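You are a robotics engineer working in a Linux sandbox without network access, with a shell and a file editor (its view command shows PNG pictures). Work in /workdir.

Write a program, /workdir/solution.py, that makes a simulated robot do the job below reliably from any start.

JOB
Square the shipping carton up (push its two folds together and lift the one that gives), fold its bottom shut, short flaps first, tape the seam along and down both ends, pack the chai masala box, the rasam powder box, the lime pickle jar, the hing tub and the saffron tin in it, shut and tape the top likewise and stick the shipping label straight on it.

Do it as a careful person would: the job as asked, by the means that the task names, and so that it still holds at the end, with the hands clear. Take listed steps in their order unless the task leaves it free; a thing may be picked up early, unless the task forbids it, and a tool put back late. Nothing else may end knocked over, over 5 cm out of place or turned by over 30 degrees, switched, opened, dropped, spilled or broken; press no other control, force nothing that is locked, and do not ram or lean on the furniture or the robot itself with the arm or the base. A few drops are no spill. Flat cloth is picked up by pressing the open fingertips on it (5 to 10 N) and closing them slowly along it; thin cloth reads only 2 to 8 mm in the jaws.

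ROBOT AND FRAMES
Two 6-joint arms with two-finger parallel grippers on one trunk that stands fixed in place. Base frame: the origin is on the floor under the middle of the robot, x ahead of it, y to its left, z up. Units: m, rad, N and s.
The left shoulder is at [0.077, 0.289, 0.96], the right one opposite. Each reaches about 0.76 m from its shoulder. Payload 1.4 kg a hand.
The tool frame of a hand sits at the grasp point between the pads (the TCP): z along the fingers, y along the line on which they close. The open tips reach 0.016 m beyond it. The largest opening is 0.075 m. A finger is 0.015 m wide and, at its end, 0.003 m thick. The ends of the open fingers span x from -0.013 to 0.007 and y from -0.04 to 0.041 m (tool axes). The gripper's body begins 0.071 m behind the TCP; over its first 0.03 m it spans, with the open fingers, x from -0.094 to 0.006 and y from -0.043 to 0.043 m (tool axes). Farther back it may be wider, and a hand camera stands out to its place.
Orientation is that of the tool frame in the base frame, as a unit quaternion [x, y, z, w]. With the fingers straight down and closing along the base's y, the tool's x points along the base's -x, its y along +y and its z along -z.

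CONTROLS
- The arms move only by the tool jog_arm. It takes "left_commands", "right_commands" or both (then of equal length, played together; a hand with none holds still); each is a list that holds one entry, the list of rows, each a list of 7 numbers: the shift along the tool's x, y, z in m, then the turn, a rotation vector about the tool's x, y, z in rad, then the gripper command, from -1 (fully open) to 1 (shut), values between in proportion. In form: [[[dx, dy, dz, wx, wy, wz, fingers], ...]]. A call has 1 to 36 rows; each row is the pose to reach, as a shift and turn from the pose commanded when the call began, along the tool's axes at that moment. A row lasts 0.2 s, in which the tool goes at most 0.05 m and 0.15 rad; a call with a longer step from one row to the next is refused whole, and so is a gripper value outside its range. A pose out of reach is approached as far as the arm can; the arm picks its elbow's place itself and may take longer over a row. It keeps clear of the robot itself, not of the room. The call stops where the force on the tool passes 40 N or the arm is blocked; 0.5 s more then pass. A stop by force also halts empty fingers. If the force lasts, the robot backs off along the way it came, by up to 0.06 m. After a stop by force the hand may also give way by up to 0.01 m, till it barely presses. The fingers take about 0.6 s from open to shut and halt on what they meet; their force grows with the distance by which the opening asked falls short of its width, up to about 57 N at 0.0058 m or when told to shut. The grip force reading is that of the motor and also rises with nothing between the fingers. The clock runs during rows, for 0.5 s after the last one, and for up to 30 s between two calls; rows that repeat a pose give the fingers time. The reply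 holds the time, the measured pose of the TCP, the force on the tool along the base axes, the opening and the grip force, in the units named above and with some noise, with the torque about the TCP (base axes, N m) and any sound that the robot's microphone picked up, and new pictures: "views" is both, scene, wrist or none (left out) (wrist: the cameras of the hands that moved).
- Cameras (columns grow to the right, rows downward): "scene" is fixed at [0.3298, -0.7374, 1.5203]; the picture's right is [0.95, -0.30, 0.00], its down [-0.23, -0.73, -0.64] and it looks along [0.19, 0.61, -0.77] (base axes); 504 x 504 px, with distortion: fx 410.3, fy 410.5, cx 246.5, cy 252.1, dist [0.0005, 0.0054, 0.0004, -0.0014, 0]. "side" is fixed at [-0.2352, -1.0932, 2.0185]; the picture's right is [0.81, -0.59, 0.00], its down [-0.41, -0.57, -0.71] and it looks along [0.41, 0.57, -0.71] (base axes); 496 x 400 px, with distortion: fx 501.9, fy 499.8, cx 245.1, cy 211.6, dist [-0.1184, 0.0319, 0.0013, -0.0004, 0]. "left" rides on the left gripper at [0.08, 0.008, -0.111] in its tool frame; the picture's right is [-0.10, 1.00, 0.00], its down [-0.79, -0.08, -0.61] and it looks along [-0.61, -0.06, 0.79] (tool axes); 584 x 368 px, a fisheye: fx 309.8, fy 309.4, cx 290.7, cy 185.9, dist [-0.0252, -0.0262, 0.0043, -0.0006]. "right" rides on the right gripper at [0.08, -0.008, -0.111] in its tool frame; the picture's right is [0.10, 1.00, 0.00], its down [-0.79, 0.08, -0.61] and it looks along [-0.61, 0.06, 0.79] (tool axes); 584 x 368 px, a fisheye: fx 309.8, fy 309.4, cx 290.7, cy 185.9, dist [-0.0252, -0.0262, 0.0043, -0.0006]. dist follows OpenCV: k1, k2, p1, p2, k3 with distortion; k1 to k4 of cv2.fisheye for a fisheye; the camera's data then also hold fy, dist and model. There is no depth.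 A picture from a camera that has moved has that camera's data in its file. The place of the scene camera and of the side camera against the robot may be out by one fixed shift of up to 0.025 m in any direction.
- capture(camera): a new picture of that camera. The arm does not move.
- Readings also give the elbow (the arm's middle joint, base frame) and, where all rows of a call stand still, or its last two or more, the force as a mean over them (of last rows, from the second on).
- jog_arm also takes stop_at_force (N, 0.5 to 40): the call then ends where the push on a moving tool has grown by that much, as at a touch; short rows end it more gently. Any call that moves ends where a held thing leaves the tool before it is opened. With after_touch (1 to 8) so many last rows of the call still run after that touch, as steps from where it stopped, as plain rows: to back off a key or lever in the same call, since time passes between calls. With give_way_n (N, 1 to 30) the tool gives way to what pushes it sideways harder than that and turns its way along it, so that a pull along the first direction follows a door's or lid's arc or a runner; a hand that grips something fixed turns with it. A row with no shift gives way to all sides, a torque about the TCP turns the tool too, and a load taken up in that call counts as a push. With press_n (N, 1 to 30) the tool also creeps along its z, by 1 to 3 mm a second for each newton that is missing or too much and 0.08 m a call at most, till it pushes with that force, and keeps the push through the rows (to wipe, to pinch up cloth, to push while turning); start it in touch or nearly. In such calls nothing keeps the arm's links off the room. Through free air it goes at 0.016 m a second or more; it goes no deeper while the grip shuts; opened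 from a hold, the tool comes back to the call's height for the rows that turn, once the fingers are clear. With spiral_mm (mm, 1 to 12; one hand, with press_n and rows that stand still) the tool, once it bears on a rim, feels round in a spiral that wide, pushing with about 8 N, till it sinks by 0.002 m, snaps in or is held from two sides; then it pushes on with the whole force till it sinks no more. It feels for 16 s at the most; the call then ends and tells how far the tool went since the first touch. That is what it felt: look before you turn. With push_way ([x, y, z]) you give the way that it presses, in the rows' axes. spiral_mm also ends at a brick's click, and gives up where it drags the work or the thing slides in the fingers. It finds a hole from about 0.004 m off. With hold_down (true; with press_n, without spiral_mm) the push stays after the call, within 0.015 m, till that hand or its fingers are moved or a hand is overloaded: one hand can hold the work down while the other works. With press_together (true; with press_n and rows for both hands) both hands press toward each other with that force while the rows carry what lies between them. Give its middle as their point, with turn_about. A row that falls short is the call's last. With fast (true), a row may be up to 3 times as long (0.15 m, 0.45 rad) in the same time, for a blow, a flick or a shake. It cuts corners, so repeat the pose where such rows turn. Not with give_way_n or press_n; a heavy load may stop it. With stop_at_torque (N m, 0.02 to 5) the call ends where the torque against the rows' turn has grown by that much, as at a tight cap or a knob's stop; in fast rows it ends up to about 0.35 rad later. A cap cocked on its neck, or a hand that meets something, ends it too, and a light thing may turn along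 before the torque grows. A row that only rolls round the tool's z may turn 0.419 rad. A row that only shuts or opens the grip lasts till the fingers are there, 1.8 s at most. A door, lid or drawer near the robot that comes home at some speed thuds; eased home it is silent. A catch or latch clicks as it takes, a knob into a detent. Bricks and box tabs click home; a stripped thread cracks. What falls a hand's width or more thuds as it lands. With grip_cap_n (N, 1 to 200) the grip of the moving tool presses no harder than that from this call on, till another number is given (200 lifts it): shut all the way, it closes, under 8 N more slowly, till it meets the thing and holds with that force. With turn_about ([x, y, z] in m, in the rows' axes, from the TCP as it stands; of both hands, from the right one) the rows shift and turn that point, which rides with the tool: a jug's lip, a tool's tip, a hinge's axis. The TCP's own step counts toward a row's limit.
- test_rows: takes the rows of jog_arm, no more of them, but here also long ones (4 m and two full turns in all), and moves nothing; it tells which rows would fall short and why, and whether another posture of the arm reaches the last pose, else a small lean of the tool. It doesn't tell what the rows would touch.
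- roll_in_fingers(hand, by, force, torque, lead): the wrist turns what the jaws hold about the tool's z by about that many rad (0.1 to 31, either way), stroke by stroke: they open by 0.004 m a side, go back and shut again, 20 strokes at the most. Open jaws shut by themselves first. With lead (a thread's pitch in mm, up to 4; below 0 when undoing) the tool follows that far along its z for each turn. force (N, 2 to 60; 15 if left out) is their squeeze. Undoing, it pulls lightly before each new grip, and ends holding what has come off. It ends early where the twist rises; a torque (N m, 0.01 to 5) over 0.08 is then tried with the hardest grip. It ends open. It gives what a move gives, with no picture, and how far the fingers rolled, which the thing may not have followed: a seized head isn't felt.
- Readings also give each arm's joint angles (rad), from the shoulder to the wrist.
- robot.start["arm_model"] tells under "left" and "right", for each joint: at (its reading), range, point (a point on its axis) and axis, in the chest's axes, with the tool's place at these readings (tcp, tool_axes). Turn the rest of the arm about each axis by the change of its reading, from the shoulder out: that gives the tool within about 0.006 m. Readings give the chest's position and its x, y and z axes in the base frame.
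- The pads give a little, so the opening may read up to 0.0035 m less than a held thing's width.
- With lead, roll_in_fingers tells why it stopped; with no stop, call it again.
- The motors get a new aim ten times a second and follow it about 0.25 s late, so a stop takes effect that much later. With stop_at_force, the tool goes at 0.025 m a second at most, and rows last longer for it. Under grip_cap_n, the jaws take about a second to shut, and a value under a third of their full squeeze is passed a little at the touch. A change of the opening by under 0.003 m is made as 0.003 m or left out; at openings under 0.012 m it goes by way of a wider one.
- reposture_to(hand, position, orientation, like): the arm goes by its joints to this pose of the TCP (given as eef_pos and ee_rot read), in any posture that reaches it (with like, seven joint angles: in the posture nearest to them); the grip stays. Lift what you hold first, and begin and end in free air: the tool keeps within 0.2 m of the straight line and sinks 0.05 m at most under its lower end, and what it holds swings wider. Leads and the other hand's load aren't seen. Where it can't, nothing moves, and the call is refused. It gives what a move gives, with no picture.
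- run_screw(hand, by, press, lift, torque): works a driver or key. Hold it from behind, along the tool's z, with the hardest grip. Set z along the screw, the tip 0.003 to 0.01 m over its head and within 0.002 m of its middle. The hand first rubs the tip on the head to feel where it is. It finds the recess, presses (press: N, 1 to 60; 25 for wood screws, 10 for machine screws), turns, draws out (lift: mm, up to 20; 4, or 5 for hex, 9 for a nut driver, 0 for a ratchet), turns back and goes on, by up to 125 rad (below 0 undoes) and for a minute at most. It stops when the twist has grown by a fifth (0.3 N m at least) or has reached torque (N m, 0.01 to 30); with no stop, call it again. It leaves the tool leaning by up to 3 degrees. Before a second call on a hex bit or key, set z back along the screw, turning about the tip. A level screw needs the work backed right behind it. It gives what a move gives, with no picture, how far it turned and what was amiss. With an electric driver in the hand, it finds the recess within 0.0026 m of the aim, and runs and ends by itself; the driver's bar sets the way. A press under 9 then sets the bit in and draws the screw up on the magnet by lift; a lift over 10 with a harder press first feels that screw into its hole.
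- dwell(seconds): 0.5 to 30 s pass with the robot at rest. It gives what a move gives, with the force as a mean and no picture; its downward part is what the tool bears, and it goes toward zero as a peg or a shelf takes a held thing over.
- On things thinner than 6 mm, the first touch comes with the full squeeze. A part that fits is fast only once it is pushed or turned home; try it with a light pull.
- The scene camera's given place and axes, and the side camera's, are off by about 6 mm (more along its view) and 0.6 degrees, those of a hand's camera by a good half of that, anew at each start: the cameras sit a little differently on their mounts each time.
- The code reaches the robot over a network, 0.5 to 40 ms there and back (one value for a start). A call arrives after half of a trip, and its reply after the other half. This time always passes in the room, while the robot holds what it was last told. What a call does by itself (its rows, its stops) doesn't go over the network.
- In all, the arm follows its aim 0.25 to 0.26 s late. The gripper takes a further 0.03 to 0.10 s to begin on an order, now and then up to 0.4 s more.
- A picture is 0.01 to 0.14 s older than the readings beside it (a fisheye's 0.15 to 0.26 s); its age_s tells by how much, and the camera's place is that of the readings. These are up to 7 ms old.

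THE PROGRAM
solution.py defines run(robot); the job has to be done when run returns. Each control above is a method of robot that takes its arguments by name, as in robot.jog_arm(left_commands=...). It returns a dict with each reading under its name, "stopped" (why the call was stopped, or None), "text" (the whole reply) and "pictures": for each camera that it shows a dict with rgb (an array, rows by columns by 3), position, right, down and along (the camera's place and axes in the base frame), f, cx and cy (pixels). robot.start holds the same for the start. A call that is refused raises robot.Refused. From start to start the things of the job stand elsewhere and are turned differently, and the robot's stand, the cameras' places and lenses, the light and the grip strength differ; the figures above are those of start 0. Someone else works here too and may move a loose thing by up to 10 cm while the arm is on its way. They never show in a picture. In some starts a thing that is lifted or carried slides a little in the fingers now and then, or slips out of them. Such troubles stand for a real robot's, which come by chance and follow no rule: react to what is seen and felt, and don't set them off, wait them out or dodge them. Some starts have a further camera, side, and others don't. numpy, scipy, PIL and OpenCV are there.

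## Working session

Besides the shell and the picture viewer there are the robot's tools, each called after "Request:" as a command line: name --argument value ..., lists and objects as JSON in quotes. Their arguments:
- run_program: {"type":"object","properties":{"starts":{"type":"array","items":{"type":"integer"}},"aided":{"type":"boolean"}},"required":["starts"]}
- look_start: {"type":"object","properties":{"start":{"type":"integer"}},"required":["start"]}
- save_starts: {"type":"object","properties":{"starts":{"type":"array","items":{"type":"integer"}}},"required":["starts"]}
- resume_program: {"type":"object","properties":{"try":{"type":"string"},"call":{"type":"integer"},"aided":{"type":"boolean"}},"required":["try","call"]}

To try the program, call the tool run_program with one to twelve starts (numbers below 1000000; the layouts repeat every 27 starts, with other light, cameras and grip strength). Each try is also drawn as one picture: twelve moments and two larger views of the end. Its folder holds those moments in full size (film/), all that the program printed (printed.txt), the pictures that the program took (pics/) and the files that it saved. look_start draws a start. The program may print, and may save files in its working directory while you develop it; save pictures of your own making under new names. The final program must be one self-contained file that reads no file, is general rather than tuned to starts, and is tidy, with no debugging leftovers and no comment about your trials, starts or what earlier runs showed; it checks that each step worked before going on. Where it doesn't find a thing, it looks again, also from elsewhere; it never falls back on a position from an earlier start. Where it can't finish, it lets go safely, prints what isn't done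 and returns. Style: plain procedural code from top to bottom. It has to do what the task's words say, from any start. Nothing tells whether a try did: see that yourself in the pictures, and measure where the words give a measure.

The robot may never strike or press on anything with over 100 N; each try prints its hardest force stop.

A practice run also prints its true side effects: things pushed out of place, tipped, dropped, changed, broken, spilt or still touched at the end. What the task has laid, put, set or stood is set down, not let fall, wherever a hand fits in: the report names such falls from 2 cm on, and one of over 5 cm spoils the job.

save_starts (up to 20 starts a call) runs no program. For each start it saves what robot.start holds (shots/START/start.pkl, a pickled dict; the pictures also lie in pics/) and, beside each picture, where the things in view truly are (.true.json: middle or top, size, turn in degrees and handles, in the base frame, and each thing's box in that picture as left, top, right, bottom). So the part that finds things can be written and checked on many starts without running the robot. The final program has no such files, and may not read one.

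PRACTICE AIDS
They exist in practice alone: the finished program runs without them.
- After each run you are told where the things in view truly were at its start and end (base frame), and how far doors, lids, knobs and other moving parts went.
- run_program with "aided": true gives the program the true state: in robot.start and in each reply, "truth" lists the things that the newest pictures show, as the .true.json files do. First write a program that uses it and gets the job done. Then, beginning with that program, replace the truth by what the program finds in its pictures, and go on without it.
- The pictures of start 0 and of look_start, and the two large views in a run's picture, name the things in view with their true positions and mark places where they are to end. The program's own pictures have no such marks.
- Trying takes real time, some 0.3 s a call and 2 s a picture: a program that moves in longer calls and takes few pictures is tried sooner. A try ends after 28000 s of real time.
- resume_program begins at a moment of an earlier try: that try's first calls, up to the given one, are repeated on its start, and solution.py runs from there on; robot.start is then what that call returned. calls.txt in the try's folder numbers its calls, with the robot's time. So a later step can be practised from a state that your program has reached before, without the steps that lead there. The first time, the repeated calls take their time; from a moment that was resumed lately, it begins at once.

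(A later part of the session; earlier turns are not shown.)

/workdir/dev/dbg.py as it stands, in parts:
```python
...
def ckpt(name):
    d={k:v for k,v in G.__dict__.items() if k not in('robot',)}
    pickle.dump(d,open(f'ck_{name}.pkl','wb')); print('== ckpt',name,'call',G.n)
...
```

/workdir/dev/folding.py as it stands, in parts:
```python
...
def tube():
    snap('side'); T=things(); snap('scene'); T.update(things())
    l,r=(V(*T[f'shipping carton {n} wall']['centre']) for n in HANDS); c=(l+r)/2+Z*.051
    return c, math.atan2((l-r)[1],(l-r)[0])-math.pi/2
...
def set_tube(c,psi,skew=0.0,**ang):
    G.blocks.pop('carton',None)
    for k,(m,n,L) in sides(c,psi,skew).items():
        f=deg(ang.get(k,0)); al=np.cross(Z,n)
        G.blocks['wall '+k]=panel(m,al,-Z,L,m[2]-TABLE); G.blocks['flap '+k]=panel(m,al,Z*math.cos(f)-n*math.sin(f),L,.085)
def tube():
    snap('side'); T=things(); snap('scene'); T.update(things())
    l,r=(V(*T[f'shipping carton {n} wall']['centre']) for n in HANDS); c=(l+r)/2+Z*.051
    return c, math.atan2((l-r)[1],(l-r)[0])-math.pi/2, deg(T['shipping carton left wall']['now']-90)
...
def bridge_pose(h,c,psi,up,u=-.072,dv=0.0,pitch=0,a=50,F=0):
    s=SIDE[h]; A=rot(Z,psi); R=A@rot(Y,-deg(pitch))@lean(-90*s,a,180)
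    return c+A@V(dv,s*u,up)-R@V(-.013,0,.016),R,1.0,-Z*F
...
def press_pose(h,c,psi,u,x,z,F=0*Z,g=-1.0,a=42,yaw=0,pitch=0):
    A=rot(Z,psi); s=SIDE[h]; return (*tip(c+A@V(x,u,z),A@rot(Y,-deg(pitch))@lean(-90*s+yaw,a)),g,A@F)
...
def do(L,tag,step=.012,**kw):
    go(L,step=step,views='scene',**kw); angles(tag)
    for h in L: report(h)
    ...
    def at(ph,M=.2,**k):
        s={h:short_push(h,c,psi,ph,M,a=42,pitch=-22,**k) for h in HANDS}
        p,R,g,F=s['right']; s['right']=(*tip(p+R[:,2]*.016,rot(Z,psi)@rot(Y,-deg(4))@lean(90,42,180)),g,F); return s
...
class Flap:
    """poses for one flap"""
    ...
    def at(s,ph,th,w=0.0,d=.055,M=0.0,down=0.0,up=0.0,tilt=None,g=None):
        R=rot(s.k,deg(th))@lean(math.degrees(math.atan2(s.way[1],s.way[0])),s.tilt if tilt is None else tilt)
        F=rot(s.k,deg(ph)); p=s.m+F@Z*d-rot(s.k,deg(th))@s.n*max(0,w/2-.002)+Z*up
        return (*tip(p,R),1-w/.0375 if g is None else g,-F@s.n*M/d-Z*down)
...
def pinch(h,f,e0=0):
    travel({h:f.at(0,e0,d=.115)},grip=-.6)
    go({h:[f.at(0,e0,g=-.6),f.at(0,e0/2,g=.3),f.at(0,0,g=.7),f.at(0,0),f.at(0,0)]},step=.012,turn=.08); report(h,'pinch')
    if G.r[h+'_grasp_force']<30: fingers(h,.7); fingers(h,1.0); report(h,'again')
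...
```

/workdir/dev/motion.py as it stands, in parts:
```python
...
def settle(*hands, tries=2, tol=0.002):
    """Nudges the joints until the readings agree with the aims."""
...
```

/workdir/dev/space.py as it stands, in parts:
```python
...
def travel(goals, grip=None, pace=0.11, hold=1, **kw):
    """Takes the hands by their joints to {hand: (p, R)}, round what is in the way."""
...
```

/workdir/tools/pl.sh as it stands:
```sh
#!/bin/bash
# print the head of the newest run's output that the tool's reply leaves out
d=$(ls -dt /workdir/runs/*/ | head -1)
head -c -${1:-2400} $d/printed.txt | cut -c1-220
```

Request:
resume_program --try "044_start5" --call 63 --aided true

```text
start 5: the program ran to its end; ended at 236 s after 23 calls; force stops 0; side effects: order carton front bottom is still touched; order carton back bottom is still touched; picture: runs/048_start5/film.png
truly, at the start (base frame, m): shipping carton middle [0.478, -0.105, 0.742], turned -90.0 degrees; chai masala box middle [0.479, 0.19, 0.777], turned -68.0 degrees; shipping carton inside top [0.433, -0.105, 0.828], turned -90.0 degrees; rasam powder box middle [0.333, 0.112, 0.777], turned 81.0 degrees; lime pickle jar middle [0.588, 0.282, 0.775], turned -138.0 degrees; hing tub middle [0.658, 0.027, 0.771], turned -71.0 degrees; saffron tin middle [0.469, 0.352, 0.758], turned 96.0 degrees; shipping label middle [0.603, 0.14, 0.815], turned -90.0 degrees; shipping carton left bottom flap middle [0.388, -0.07, 0.749], turned to 0.0 degrees (shut 90.0, open 0.0); shipping carton front bottom flap middle [0.384, -0.105, 0.742], turned to 0.0 degrees (shut 90.0, open 0.0); shipping carton left wall middle [0.478, -0.07, 0.749], turned to 2.0 degrees (shut 90.0, open 0.0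); shipping carton back bottom flap middle [0.384, -0.275, 0.752], turned to 0.0 degrees (shut 90.0, open 0.0); shipping carton right bottom flap middle [0.388, -0.31, 0.745], turned to -0.0 degrees (shut 90.0, open 0.0); shipping carton back wall middle [0.478, -0.275, 0.752], turned to 178.0 degrees (shut 90.0, open 0.0); label feeder middle [0.629, 0.14, 0.777], turned -90.0 degrees; shipping carton left top flap middle [0.568, -0.07, 0.749], turned to 0.0 degrees (shut 90.0, open 0.0)
truly, at the end (base frame, m): shipping carton middle [0.366, -0.141, 0.876], turned -89.0 degrees; chai masala box middle [0.479, 0.19, 0.777], turned -68.0 degrees; shipping carton inside top [0.453, -0.139, 0.921], turned -89.0 degrees; rasam powder box middle [0.322, 0.137, 0.777], turned 82.0 degrees; lime pickle jar middle [0.588, 0.282, 0.775], turned -138.0 degrees; hing tub middle [0.658, 0.027, 0.771], turned -71.0 degrees; saffron tin middle [0.469, 0.352, 0.758], turned 96.0 degrees; shipping label middle [0.603, 0.14, 0.815], turned -90.0 degrees; shipping carton left bottom flap middle [0.452, -0.059, 0.923], turned to 90.0 degrees (shut 90.0, open 0.0); shipping carton left wall middle [0.45, -0.016, 0.876], turned to 91.0 degrees (shut 90.0, open 0.0); shipping carton front bottom flap middle [0.41, -0.14, 0.927], turned to 90.3 degrees (shut 90.0, open 0.0); shipping carton back bottom flap middle [0.522, -0.135, 0.966], turned to 24.7 degrees (shut 90.0, open 0.0); shipping carton back wall middle [0.54, -0.134, 0.876], turned to 89.0 degrees (shut 90.0, open 0.0); shipping carton right bottom flap middle [0.454, -0.216, 0.923], turned to 90.0 degrees (shut 90.0, open 0.0); shipping carton left top flap middle [0.45, -0.016, 0.786], turned to -0.1 degrees (shut 90.0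, open 0.0); shipping carton front top flap middle [0.365, -0.141, 0.783], turned to -1.9 degrees (shut 90.0, open 0.0)
truly, parts that move: shipping carton left bottom flap turns from 90 (shut) to 0 (open) degrees: 0 at the start, 0 to 90.1 on the way, 90 at the end; shipping carton front bottom flap turns from 90 (shut) to 0 (open) degrees: 0 at the start, -1.1 to 90.3 on the way, 90.3 at the end; shipping carton left wall turns from 90 (shut) to 0 (open) degrees: 2 at the start, 2 to 92.1 on the way, 91 at the end; shipping carton back bottom flap turns from 90 (shut) to 0 (open) degrees: 0 at the start, -5.6 to 72.2 on the way, 24.7 at the end; shipping carton right bottom flap turns from 90 (shut) to 0 (open) degrees: -0 at the start, -0 to 91.3 on the way, 90 at the end; shipping carton back wall turns from 90 (shut) to 0 (open) degrees: 178 at the start, 87.9 to 178 on the way, 89 at the end; shipping carton left top flap turns from 90 (shut) to 0 (open) degrees: 0 at the start, -10.6 to 0 on the way, -0.1 at the end; shipping carton right wall turns from 90 (shut) to 0 (open) degrees: 87.6 at the start, 87.6 to 92 on the way, 91 at the end
0
[71 204s]  r p [ 0.429 -0.116  1.057] err [ 9.  2. -1.] rot [-0.  -0.6 -0.9] F [-0.5, 2.0, -1.5] w 0.0 45.6
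[72 206s] 70 back B=72 back T=0 back wall=88 front B=-0 left B=89 left T=-0 left wall=92 right B=88 carton:[0.353, -0.155, 0.876] yaw -89.0 tilt 90
[72 206s]  l p [ 0.475 -0.041  0.941] err [ 2. -3. -5.] rot [0.3 1.3 0.4] F [2.3, -1.9, 6.1] w 0.0027 58.9
[73 210s] free back B=32 back wall=88 front B=-0 left B=88 left T=-0 left wall=92 right B=82 right wall=92 carton:[0.356, -0.154, 0.876] yaw -89.0 tilt 90
[73 210s]  l p [0.494 0.02  0.998] err [ 2. -2. -7.] rot [1.2 0.2 0.5] F [5.5, -3.1, 0.5] w 0.0267 0.0
== ckpt far call 73
[75 216s] pinch l p [ 0.363 -0.042  0.979] err [ 2. -1. -7.] rot [0.9 0.2 0.3] F [0.7, -0.7, 3.2] w 0.0027 59.1
[76 220s] bent back B=24 back wall=90 front B=27 front T=0 left B=84 left T=-11 left wall=90 right B=84 carton:[0.424, -0.164, 0.924] yaw -83.0 tilt 104
[76 220s]  l p [ 0.456 -0.041  0.994] err [42. -1. 45.] rot [ -6.  -23.4   5.2] F [-2.3, 4.4, 12.7] w 0.0032 58.6
[77 223s] bar back B=25 back wall=92 front B=76 left B=89 left T=-0 left wall=88 right B=89 right wall=88 carton:[0.366, -0.157, 0.876] yaw -88.0 tilt 90
[77 223s]  r p [ 0.465 -0.123  0.988] err [10.  0. 23.] rot [ 0.3 -2.6 -0.8] F [1.0, 0.1, 21.5] w 0.0 45.4
[78 226s] left off back B=25 back wall=89 front B=90 left B=90 left T=-0 left wall=91 right B=90 right wall=91 carton:[0.359, -0.142, 0.877] yaw -89.0 tilt 90
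[78 226s]  l p [0.419 0.02  0.949] err [ 6. -1. -8.] rot [1.7 0.5 1.8] F [5.4, -1.4, -1.4] w 0.0135 0.1
[79 227s] down back B=26 back wall=89 front B=90 left B=90 left T=-0 left wall=91 right B=90 right wall=91 carton:[0.36, -0.142, 0.876] yaw -89.0 tilt 90
[79 227s]  r p [ 0.458 -0.116  0.965] err [ 8.  7. 20.] rot [ 0.5 -1.8  0. ] F [1.2, 3.7, 26.4] w 0.0 45.1
[ 0.447  -0.138   0.9275] 0.024585209369860077 0.015707963267949064
[83 234s] hold back B=25 back wall=89 front B=90 left B=90 left T=-0 left wall=91 right B=90 right wall=91 carton:[0.366, -0.141, 0.876] yaw -89.0 tilt 90
[83 234s]  l p [ 0.446 -0.04   0.937] err [ 2.  0. -2.] rot [1.  1.6 2.5] F [-0.2, 0.8, 18.6] w 0.0748 0.0
[84 236s] right off back B=25 back wall=89 front B=90 front T=-2 left B=90 left T=-0 left wall=91 right B=90 carton:[0.366, -0.141, 0.876] yaw -89.0 tilt 90
[84 236s]  r p [ 0.461 -0.121  1.05 ] err [6. 2. 3.] rot [ 1.2 -0.2 -0.6] F [0.2, 0.5, -1.7] w 0.0 44.7
(array([ 0.4509, -0.138 ,  0.927 ]), 0.017453292519943295, 0.017453292519943295)
== ckpt shut call 86
```

```bash
cd /workdir; tools/pl.sh
```

```text
[ 0.448 -0.144  0.927] 0.024585209369860073 -0.04188790204786401
[67 192s] pinch l p [ 0.533 -0.039  0.985] err [ 3. -3. -3.] rot [ 0.4 -0.4  0.2] F [4.7, -2.8, 0.7] w 0.0027 58.9
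[69 198s] bridge back B=1 back wall=88 front B=-0 front T=-0 left B=79 left T=-0 left wall=92 right B=82 carton:[0.363, -0.16, 0.876] yaw -87.0 tilt 90
[69 198s]  r p [ 0.422 -0.069  0.96 ] err [ 2. 11. 18.] rot [ 3.3 -0.2  1.3] F [-1.5, 5.3, 11.2] w 0.0 44.9
[70 201s] bent back B=46 back wall=88 front B=-0 front T=0 left B=90 left T=-0 left wall=92 right B=91 carton:[0.362, -0.165, 0.876] yaw -87.0 tilt 90
[70 201s]  l p [ 0.494 -0.044  0.964] err [ 3. -6. -9.] rot [1.  1.2 1.9] F [5.4, -8.1, 3.7] w 0.0027 59.4
[71 204s] unbridge back B=46 back T=0 back wall=88 front B=-0 left B=89 left T=-0 left wall=92 right B=85 carton:[0.36, -0.165, 0.876] yaw -87.0 tilt 90
[71 204s]  r p [ 0.429 -0.116  1.057] err [ 9.  2. -1.] rot [-0.  -0.6 -0.9] F [-0.5, 2.0, -1.5] w
```

```bash
cd /workdir
cat >> dev/folding.py <<'EOF'
def close_long():
    c,psi,sk=tube(); print(c,psi,sk); set_tube(c,psi,0,left=52,right=52,far=-5); A=rot(Z,psi)
    br=lambda up,u=-.067,dv=-.026,a=47,**k: bridge_pose('right',c,psi,up,u,dv=dv,pitch=2,a=a,**k)
    bar=lambda up,dv,F=0: br(up,-.025,dv,50,F=F)
    f=Flap('far',c,psi,0,70,.09); h='left'
    pinch(h,f); go({h:[f.at(0,0,down=3)]})
    do({'right':[br(.09,.03),br(.08,-.075),br(.05,-.072,F=1),br(-.006,F=5)]},'bridge')
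    do({h:[f.at(5,11,down=5),f.at(20,28,down=6),f.at(40,45,down=5)]},'bent',.01,turn=.08)
    do({'right':[br(.04),br(.09,u=-.04)]},'unbridge')
    do({h:[f.at(55,57,down=4),f.at(64,64,down=4)],'right':[bar(.08,0),bar(.07,.031)]},'64',.01,turn=.08); settle('right')
    def leave():
        p,R=aim(h); do({h:[(p,R,.65,0*Z),(p,R,.65),(p,R,.65),(p+A@V(0,.06,.012),R,.65)]},'left off')
    do({'right':[bar(.04,.031,1),bar(.03,.031,6)]},'bar'); leave()
    do({'right':[bar(.01,.033,8),bar(.002,.036,10)]},'far shut')
    c,psi,sk=tube(); print(c,psi,sk); set_tube(c,psi,0,left=90,right=90,far=90); ckpt('far')
    f=Flap('near',c,psi,0,78,.09); pinch(h,f)
    do({h:[f.at(5,11,down=3),f.at(20,28,down=4),f.at(50,55,down=4)]},'bent',.01,turn=.08)
    do({'right':[bar(.04,.036,2),bar(.085,.036),bar(.08,.002)]},'lifted'); go({h:[f.at(64,64,down=4)]},step=.01,turn=.08); settle('right')
    do({'right':[bar(.055,.002,1),bar(.04,.002,5),bar(.03,.002,11)]},'bar'); leave()
    do({'right':[bar(.01,0,14),bar(0,0,16)]},'down'); set_tube(c,psi,0,left=90,right=90,far=90,near=90)
    c1,psi1,sk=tube(); print(c1,psi1,sk)
    pr=lambda z,F=0: press_pose(h,c1,psi1,.085,0,z,-Z*F,a=54)
    travel({h:pr(.04)},grip=-1.0)
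    do({h:[pr(.004),pr(.002,18)]},'hold')
    do({'right':[bar(.01,0),bar(.1,0)]},'right off')
EOF
```

```text
(no output)
```

Request:
resume_program --try "044_start5" --call 63 --aided true

```text
start 5: the program ran to its end; ended at 245 s after 33 calls; force stops 0; side effects: order carton back bottom is still touched; order carton front bottom is still touched; picture: runs/049_start5/film.png
truly, at the start (base frame, m): shipping carton middle [0.478, -0.105, 0.742], turned -90.0 degrees; chai masala box middle [0.479, 0.19, 0.777], turned -68.0 degrees; shipping carton inside top [0.433, -0.105, 0.828], turned -90.0 degrees; rasam powder box middle [0.333, 0.112, 0.777], turned 81.0 degrees; lime pickle jar middle [0.588, 0.282, 0.775], turned -138.0 degrees; hing tub middle [0.658, 0.027, 0.771], turned -71.0 degrees; saffron tin middle [0.469, 0.352, 0.758], turned 96.0 degrees; shipping label middle [0.603, 0.14, 0.815], turned -90.0 degrees; shipping carton left bottom flap middle [0.388, -0.07, 0.749], turned to 0.0 degrees (shut 90.0, open 0.0); shipping carton front bottom flap middle [0.384, -0.105, 0.742], turned to 0.0 degrees (shut 90.0, open 0.0); shipping carton left wall middle [0.478, -0.07, 0.749], turned to 2.0 degrees (shut 90.0, open 0.0); shipping carton back bottom flap middle [0.384, -0.275, 0.752], turned to 0.0 degrees (shut 90.0, open 0.0); shipping carton right bottom flap middle [0.388, -0.31, 0.745], turned to -0.0 degrees (shut 90.0, open 0.0); shipping carton back wall middle [0.478, -0.275, 0.752], turned to 178.0 degrees (shut 90.0, open 0.0); label feeder middle [0.629, 0.14, 0.777], turned -90.0 degrees; shipping carton left top flap middle [0.568, -0.07, 0.749], turned to 0.0 degrees (shut 90.0, open 0.0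)
truly, at the end (base frame, m): shipping carton middle [0.364, -0.139, 0.876], turned -86.0 degrees; chai masala box middle [0.479, 0.19, 0.777], turned -68.0 degrees; shipping carton inside top [0.45, -0.132, 0.921], turned -86.0 degrees; rasam powder box middle [0.322, 0.137, 0.777], turned 82.0 degrees; lime pickle jar middle [0.588, 0.282, 0.775], turned -138.0 degrees; hing tub middle [0.658, 0.027, 0.771], turned -71.0 degrees; saffron tin middle [0.469, 0.352, 0.758], turned 96.0 degrees; shipping label middle [0.603, 0.14, 0.815], turned -90.0 degrees; shipping carton left bottom flap middle [0.444, -0.054, 0.924], turned to 89.2 degrees (shut 90.0, open 0.0); shipping carton left wall middle [0.442, -0.011, 0.876], turned to 89.5 degrees (shut 90.0, open 0.0); shipping carton front bottom flap middle [0.406, -0.135, 0.935], turned to 79.9 degrees (shut 90.0, open 0.0); shipping carton back bottom flap middle [0.495, -0.13, 0.936], turned to 78.8 degrees (shut 90.0, open 0.0); shipping carton back wall middle [0.537, -0.127, 0.876], turned to 90.5 degrees (shut 90.0, open 0.0); shipping carton right bottom flap middle [0.456, -0.211, 0.924], turned to 89.2 degrees (shut 90.0, open 0.0); shipping carton left top flap middle [0.442, -0.011, 0.787], turned to -0.0 degrees (shut 90.0, open 0.0); shipping carton front top flap middle [0.363, -0.139, 0.783], turned to -1.1 degrees (shut 90.0, open 0.0)
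truly, parts that move: shipping carton left bottom flap turns from 90 (shut) to 0 (open) degrees: 0 at the start, 0 to 90 on the way, 89.2 at the end; shipping carton front bottom flap turns from 90 (shut) to 0 (open) degrees: 0 at the start, -1.1 to 90.3 on the way, 79.9 at the end; shipping carton left wall turns from 90 (shut) to 0 (open) degrees: 2 at the start, 2 to 92.1 on the way, 89.5 at the end; shipping carton back bottom flap turns from 90 (shut) to 0 (open) degrees: 0 at the start, -5.6 to 90.3 on the way, 78.8 at the end; shipping carton right bottom flap turns from 90 (shut) to 0 (open) degrees: -0 at the start, -0 to 91.2 on the way, 89.2 at the end; shipping carton back wall turns from 90 (shut) to 0 (open) degrees: 178 at the start, 87.9 to 178 on the way, 90.5 at the end; shipping carton left top flap turns from 90 (shut) to 0 (open) degrees: 0 at the start, 0 to 0 on the way, -0 at the end; shipping carton right wall turns from 90 (shut) to 0 (open) degrees: 87.6 at the start, 87.6 to 92.1 on the way, 89.5 at the end
rton:[0.36, -0.15, 0.876] yaw -89.0 tilt 90
[77 213s]  r p [ 0.481 -0.123  0.965] err [-2. -1. 16.] rot [-0.5  0.3 -0.3] F [-3.6, 1.2, 19.2] w 0.0 45.5
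[ 0.4465 -0.1455  0.927 ] 0.020573228603026256 0.03490658503988659
== ckpt far call 79
[81 220s] pinch l p [ 0.363 -0.046  0.978] err [ 4. -4. -7.] rot [1.3 0.2 1.5] F [1.4, 0.0, 2.7] w 0.0027 58.7
[82 223s] bent back B=90 back wall=88 front B=51 left B=90 left T=-0 left wall=92 right B=90 right wall=92 carton:[0.362, -0.15, 0.876] yaw -89.0 tilt 90
[82 223s]  l p [ 0.406 -0.047  0.958] err [ 1. -6. -6.] rot [ 0.3 -2.5 -0.2] F [-4.0, 0.0, 4.4] w 0.0027 58.6
[83 226s] lifted back B=53 back wall=89 front B=52 left B=88 left T=-0 left wall=91 right B=88 right wall=91 carton:[0.362, -0.149, 0.877] yaw -89.0 tilt 90
[83 226s]  r p [ 0.453 -0.125  1.027] err [ 6. -0.  0.] rot [-0.1 -0.4 -0. ] F [5.4, -0.6, 0.6] w 0.0 45.7
[87 230s] bar back B=70 back wall=90 front B=69 left B=89 left T=-0 left wall=90 right B=89 right wall=90 carton:[0.365, -0.145, 0.876] yaw -88.0 tilt 90
[87 230s]  r p [ 0.446 -0.125  0.994] err [-1. -1. 17.] rot [-0.4  0.6 -0.6] F [-3.6, 0.5, 20.9] w 0.0 45.4
[88 233s] left off back B=90 back wall=90 front B=90 left B=90 left T=-0 left wall=90 right B=90 right wall=90 carton:[0.363, -0.144, 0.881] yaw -86.0 tilt 90
[88 233s]  l p [0.413 0.018 0.961] err [ 3. -1. -3.] rot [1.1 0.  0.9] F [-0.9, -1.9, -2.7] w 0.013 0.0
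[89 234s] down back B=90 back wall=90 front B=90 left B=90 left T=-0 left wall=90 right B=90 right wall=90 carton:[0.363, -0.142, 0.879] yaw -86.0 tilt 90
[89 234s]  r p [ 0.448 -0.123  0.961] err [ 3.  2. 13.] rot [-2.5 -0.  -0.5] F [0.8, 3.8, 27.3] w 0.0 45.1
[ 0.45   -0.1365  0.9305] 0.07393903765794041 -0.008726646259971648
   stopped: stopped in row 7 (left hand): the arm was blocked (hand on something outside); the commanded pose is now the measured one []
[93 242s] hold back B=89 back wall=90 front B=90 left B=90 left T=-0 left wall=90 right B=90 right wall=90 carton:[0.364, -0.139, 0.876] yaw -86.0 tilt 90
[93 242s]  l p [ 0.444 -0.043  0.943] err [ 1.  1. -1.] rot [-0.1 -0.1 -0.1] F [0.5, -0.5, 2.9] w 0.0751 0.0
[94 245s] right off back B=79 back wall=90 front B=80 front T=-1 left B=89 left T=-0 left wall=90 right B=89 carton:[0.364, -0.139, 0.876] yaw -86.0 tilt 90
[94 245s]  r p [ 0.447 -0.132  1.138] err [ 2. -8. 91.] rot [11.4 -7.4 -1. ] F [0.7, 1.7, -2.9] w 0.0 45.5
(array([ 0.4488, -0.1338,  0.927 ]), 0.06981317007977318, -0.008726646259971648)
== ckpt shut call 96
```

```bash
cd /workdir; tools/pl.sh
```

```text
[ 0.448 -0.144  0.927] 0.024585209369860073 -0.04188790204786401
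[67 192s] pinch l p [ 0.533 -0.039  0.985] err [ 3. -3. -3.] rot [ 0.4 -0.4  0.2] F [4.7, -2.8, 0.7] w 0.0027 58.9
[69 198s] bridge back B=1 back wall=88 front B=-0 front T=-0 left B=79 left T=-0 left wall=92 right B=82 carton:[0.363, -0.161, 0.876] yaw -87.0 tilt 90
[69 198s]  r p [ 0.421 -0.069  0.959] err [ 2. 11. 18.] rot [3.  0.1 1.4] F [-1.6, 5.2, 11.0] w 0.0 44.9
[70 201s] bent back B=45 back wall=88 front B=-0 front T=0 left B=90 left T=-0 left wall=92 right B=91 carton:[0.363, -0.165, 0.876] yaw -86.0 tilt 90
[70 201s]  l p [ 0.494 -0.043  0.964] err [ 3. -6. -9.] rot [1.  1.4 2. ] F [5.2, -7.0, 3.7] w 0.0027 59.4
[71 204s] unbridge back B=46 back T=0 back wall=88 front B=-0 left B=89 left T=-0 left wall=92 right B=85 carton:[0.36, -0.165, 0.876] yaw -87.0 tilt 90
[71 204s]  r p [ 0.428 -0.105  1.036] err [ 7.  2. -1.] rot [-0.1 -0.2 -0.6] F [0.8, 1.8, -1.8] w 0.0 45.6
[72 206s] 64 back B=64 back wall=88 front B=-0 left B=89 left T=-0 left wall=92 right B=87 right wall=92 carton:[0.354, -0.156, 0.877] yaw -88.0 tilt 90
[72 206s]  l p [ 0.477 -0.041  0.949] err [ 1. -3. -4.] rot [0.5 1.4 0.6] F [1.6, -1.4, 6.5] w 0.0027 58.9
[72 206s]  r p [ 0.484 -0.121  1.014] err [ 6.  1. -3.] rot [-0.1  0.1 -0.7] F [-6.8, 2.0, -1.1] w 0.0 45.5
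[75 209s] bar back B=68 back wall=88 front B=-0 left B=89 left T=-0 left wall=92 right B=88 right wall=92 carton:[0.355, -0.156, 0.876] yaw -88.0 tilt 90
[75 209s]  r p [ 0.478 -0.124  0.997] err [ 1. -2. 20.] rot [ 0.3 -0.8 -0.1] F [-2.8, 0.4, 15.7] w 0.0 45.4
[76 211s] left off back B=87 back wall=88 front B=-0 left B=90 left T=-0 left wall=92 right B=90 right wall=92 carton:[0.358, -0.154, 0.88] yaw -89.0 tilt 90
[76 211s]  l p [0.477 0.021 0.958] err [ 2. -1. -8.] rot [1.3 0.5 0.8] F [3.3, -1.9, -1.8] w 0.0127 0.1
[77 213s] far shut back B=90 back wall=88 front B=-0 left B=90 left T=-0 left wall=92 right B=90 right wall=92 carton:[0.36, -0.15, 0.876] yaw -89.0 tilt 90
[77 213s]  r p [ 0.481 -0.123  0.965] err [-2. -1. 16.] 
```

```bash
cd /workdir; ls; wc -l dev/*.py
```

```text
cmd
dev
exp1.py
joints.log
pics
runs
shots
solution.py
start0
tools
v
   53 dev/calib.py
   40 dev/dbg.py
  236 dev/folding.py
  134 dev/geo.py
   14 dev/gunlib.py
  253 dev/motion.py
  115 dev/space.py
   48 dev/tipping.py
  192 dev/vision.py
 1085 total
```

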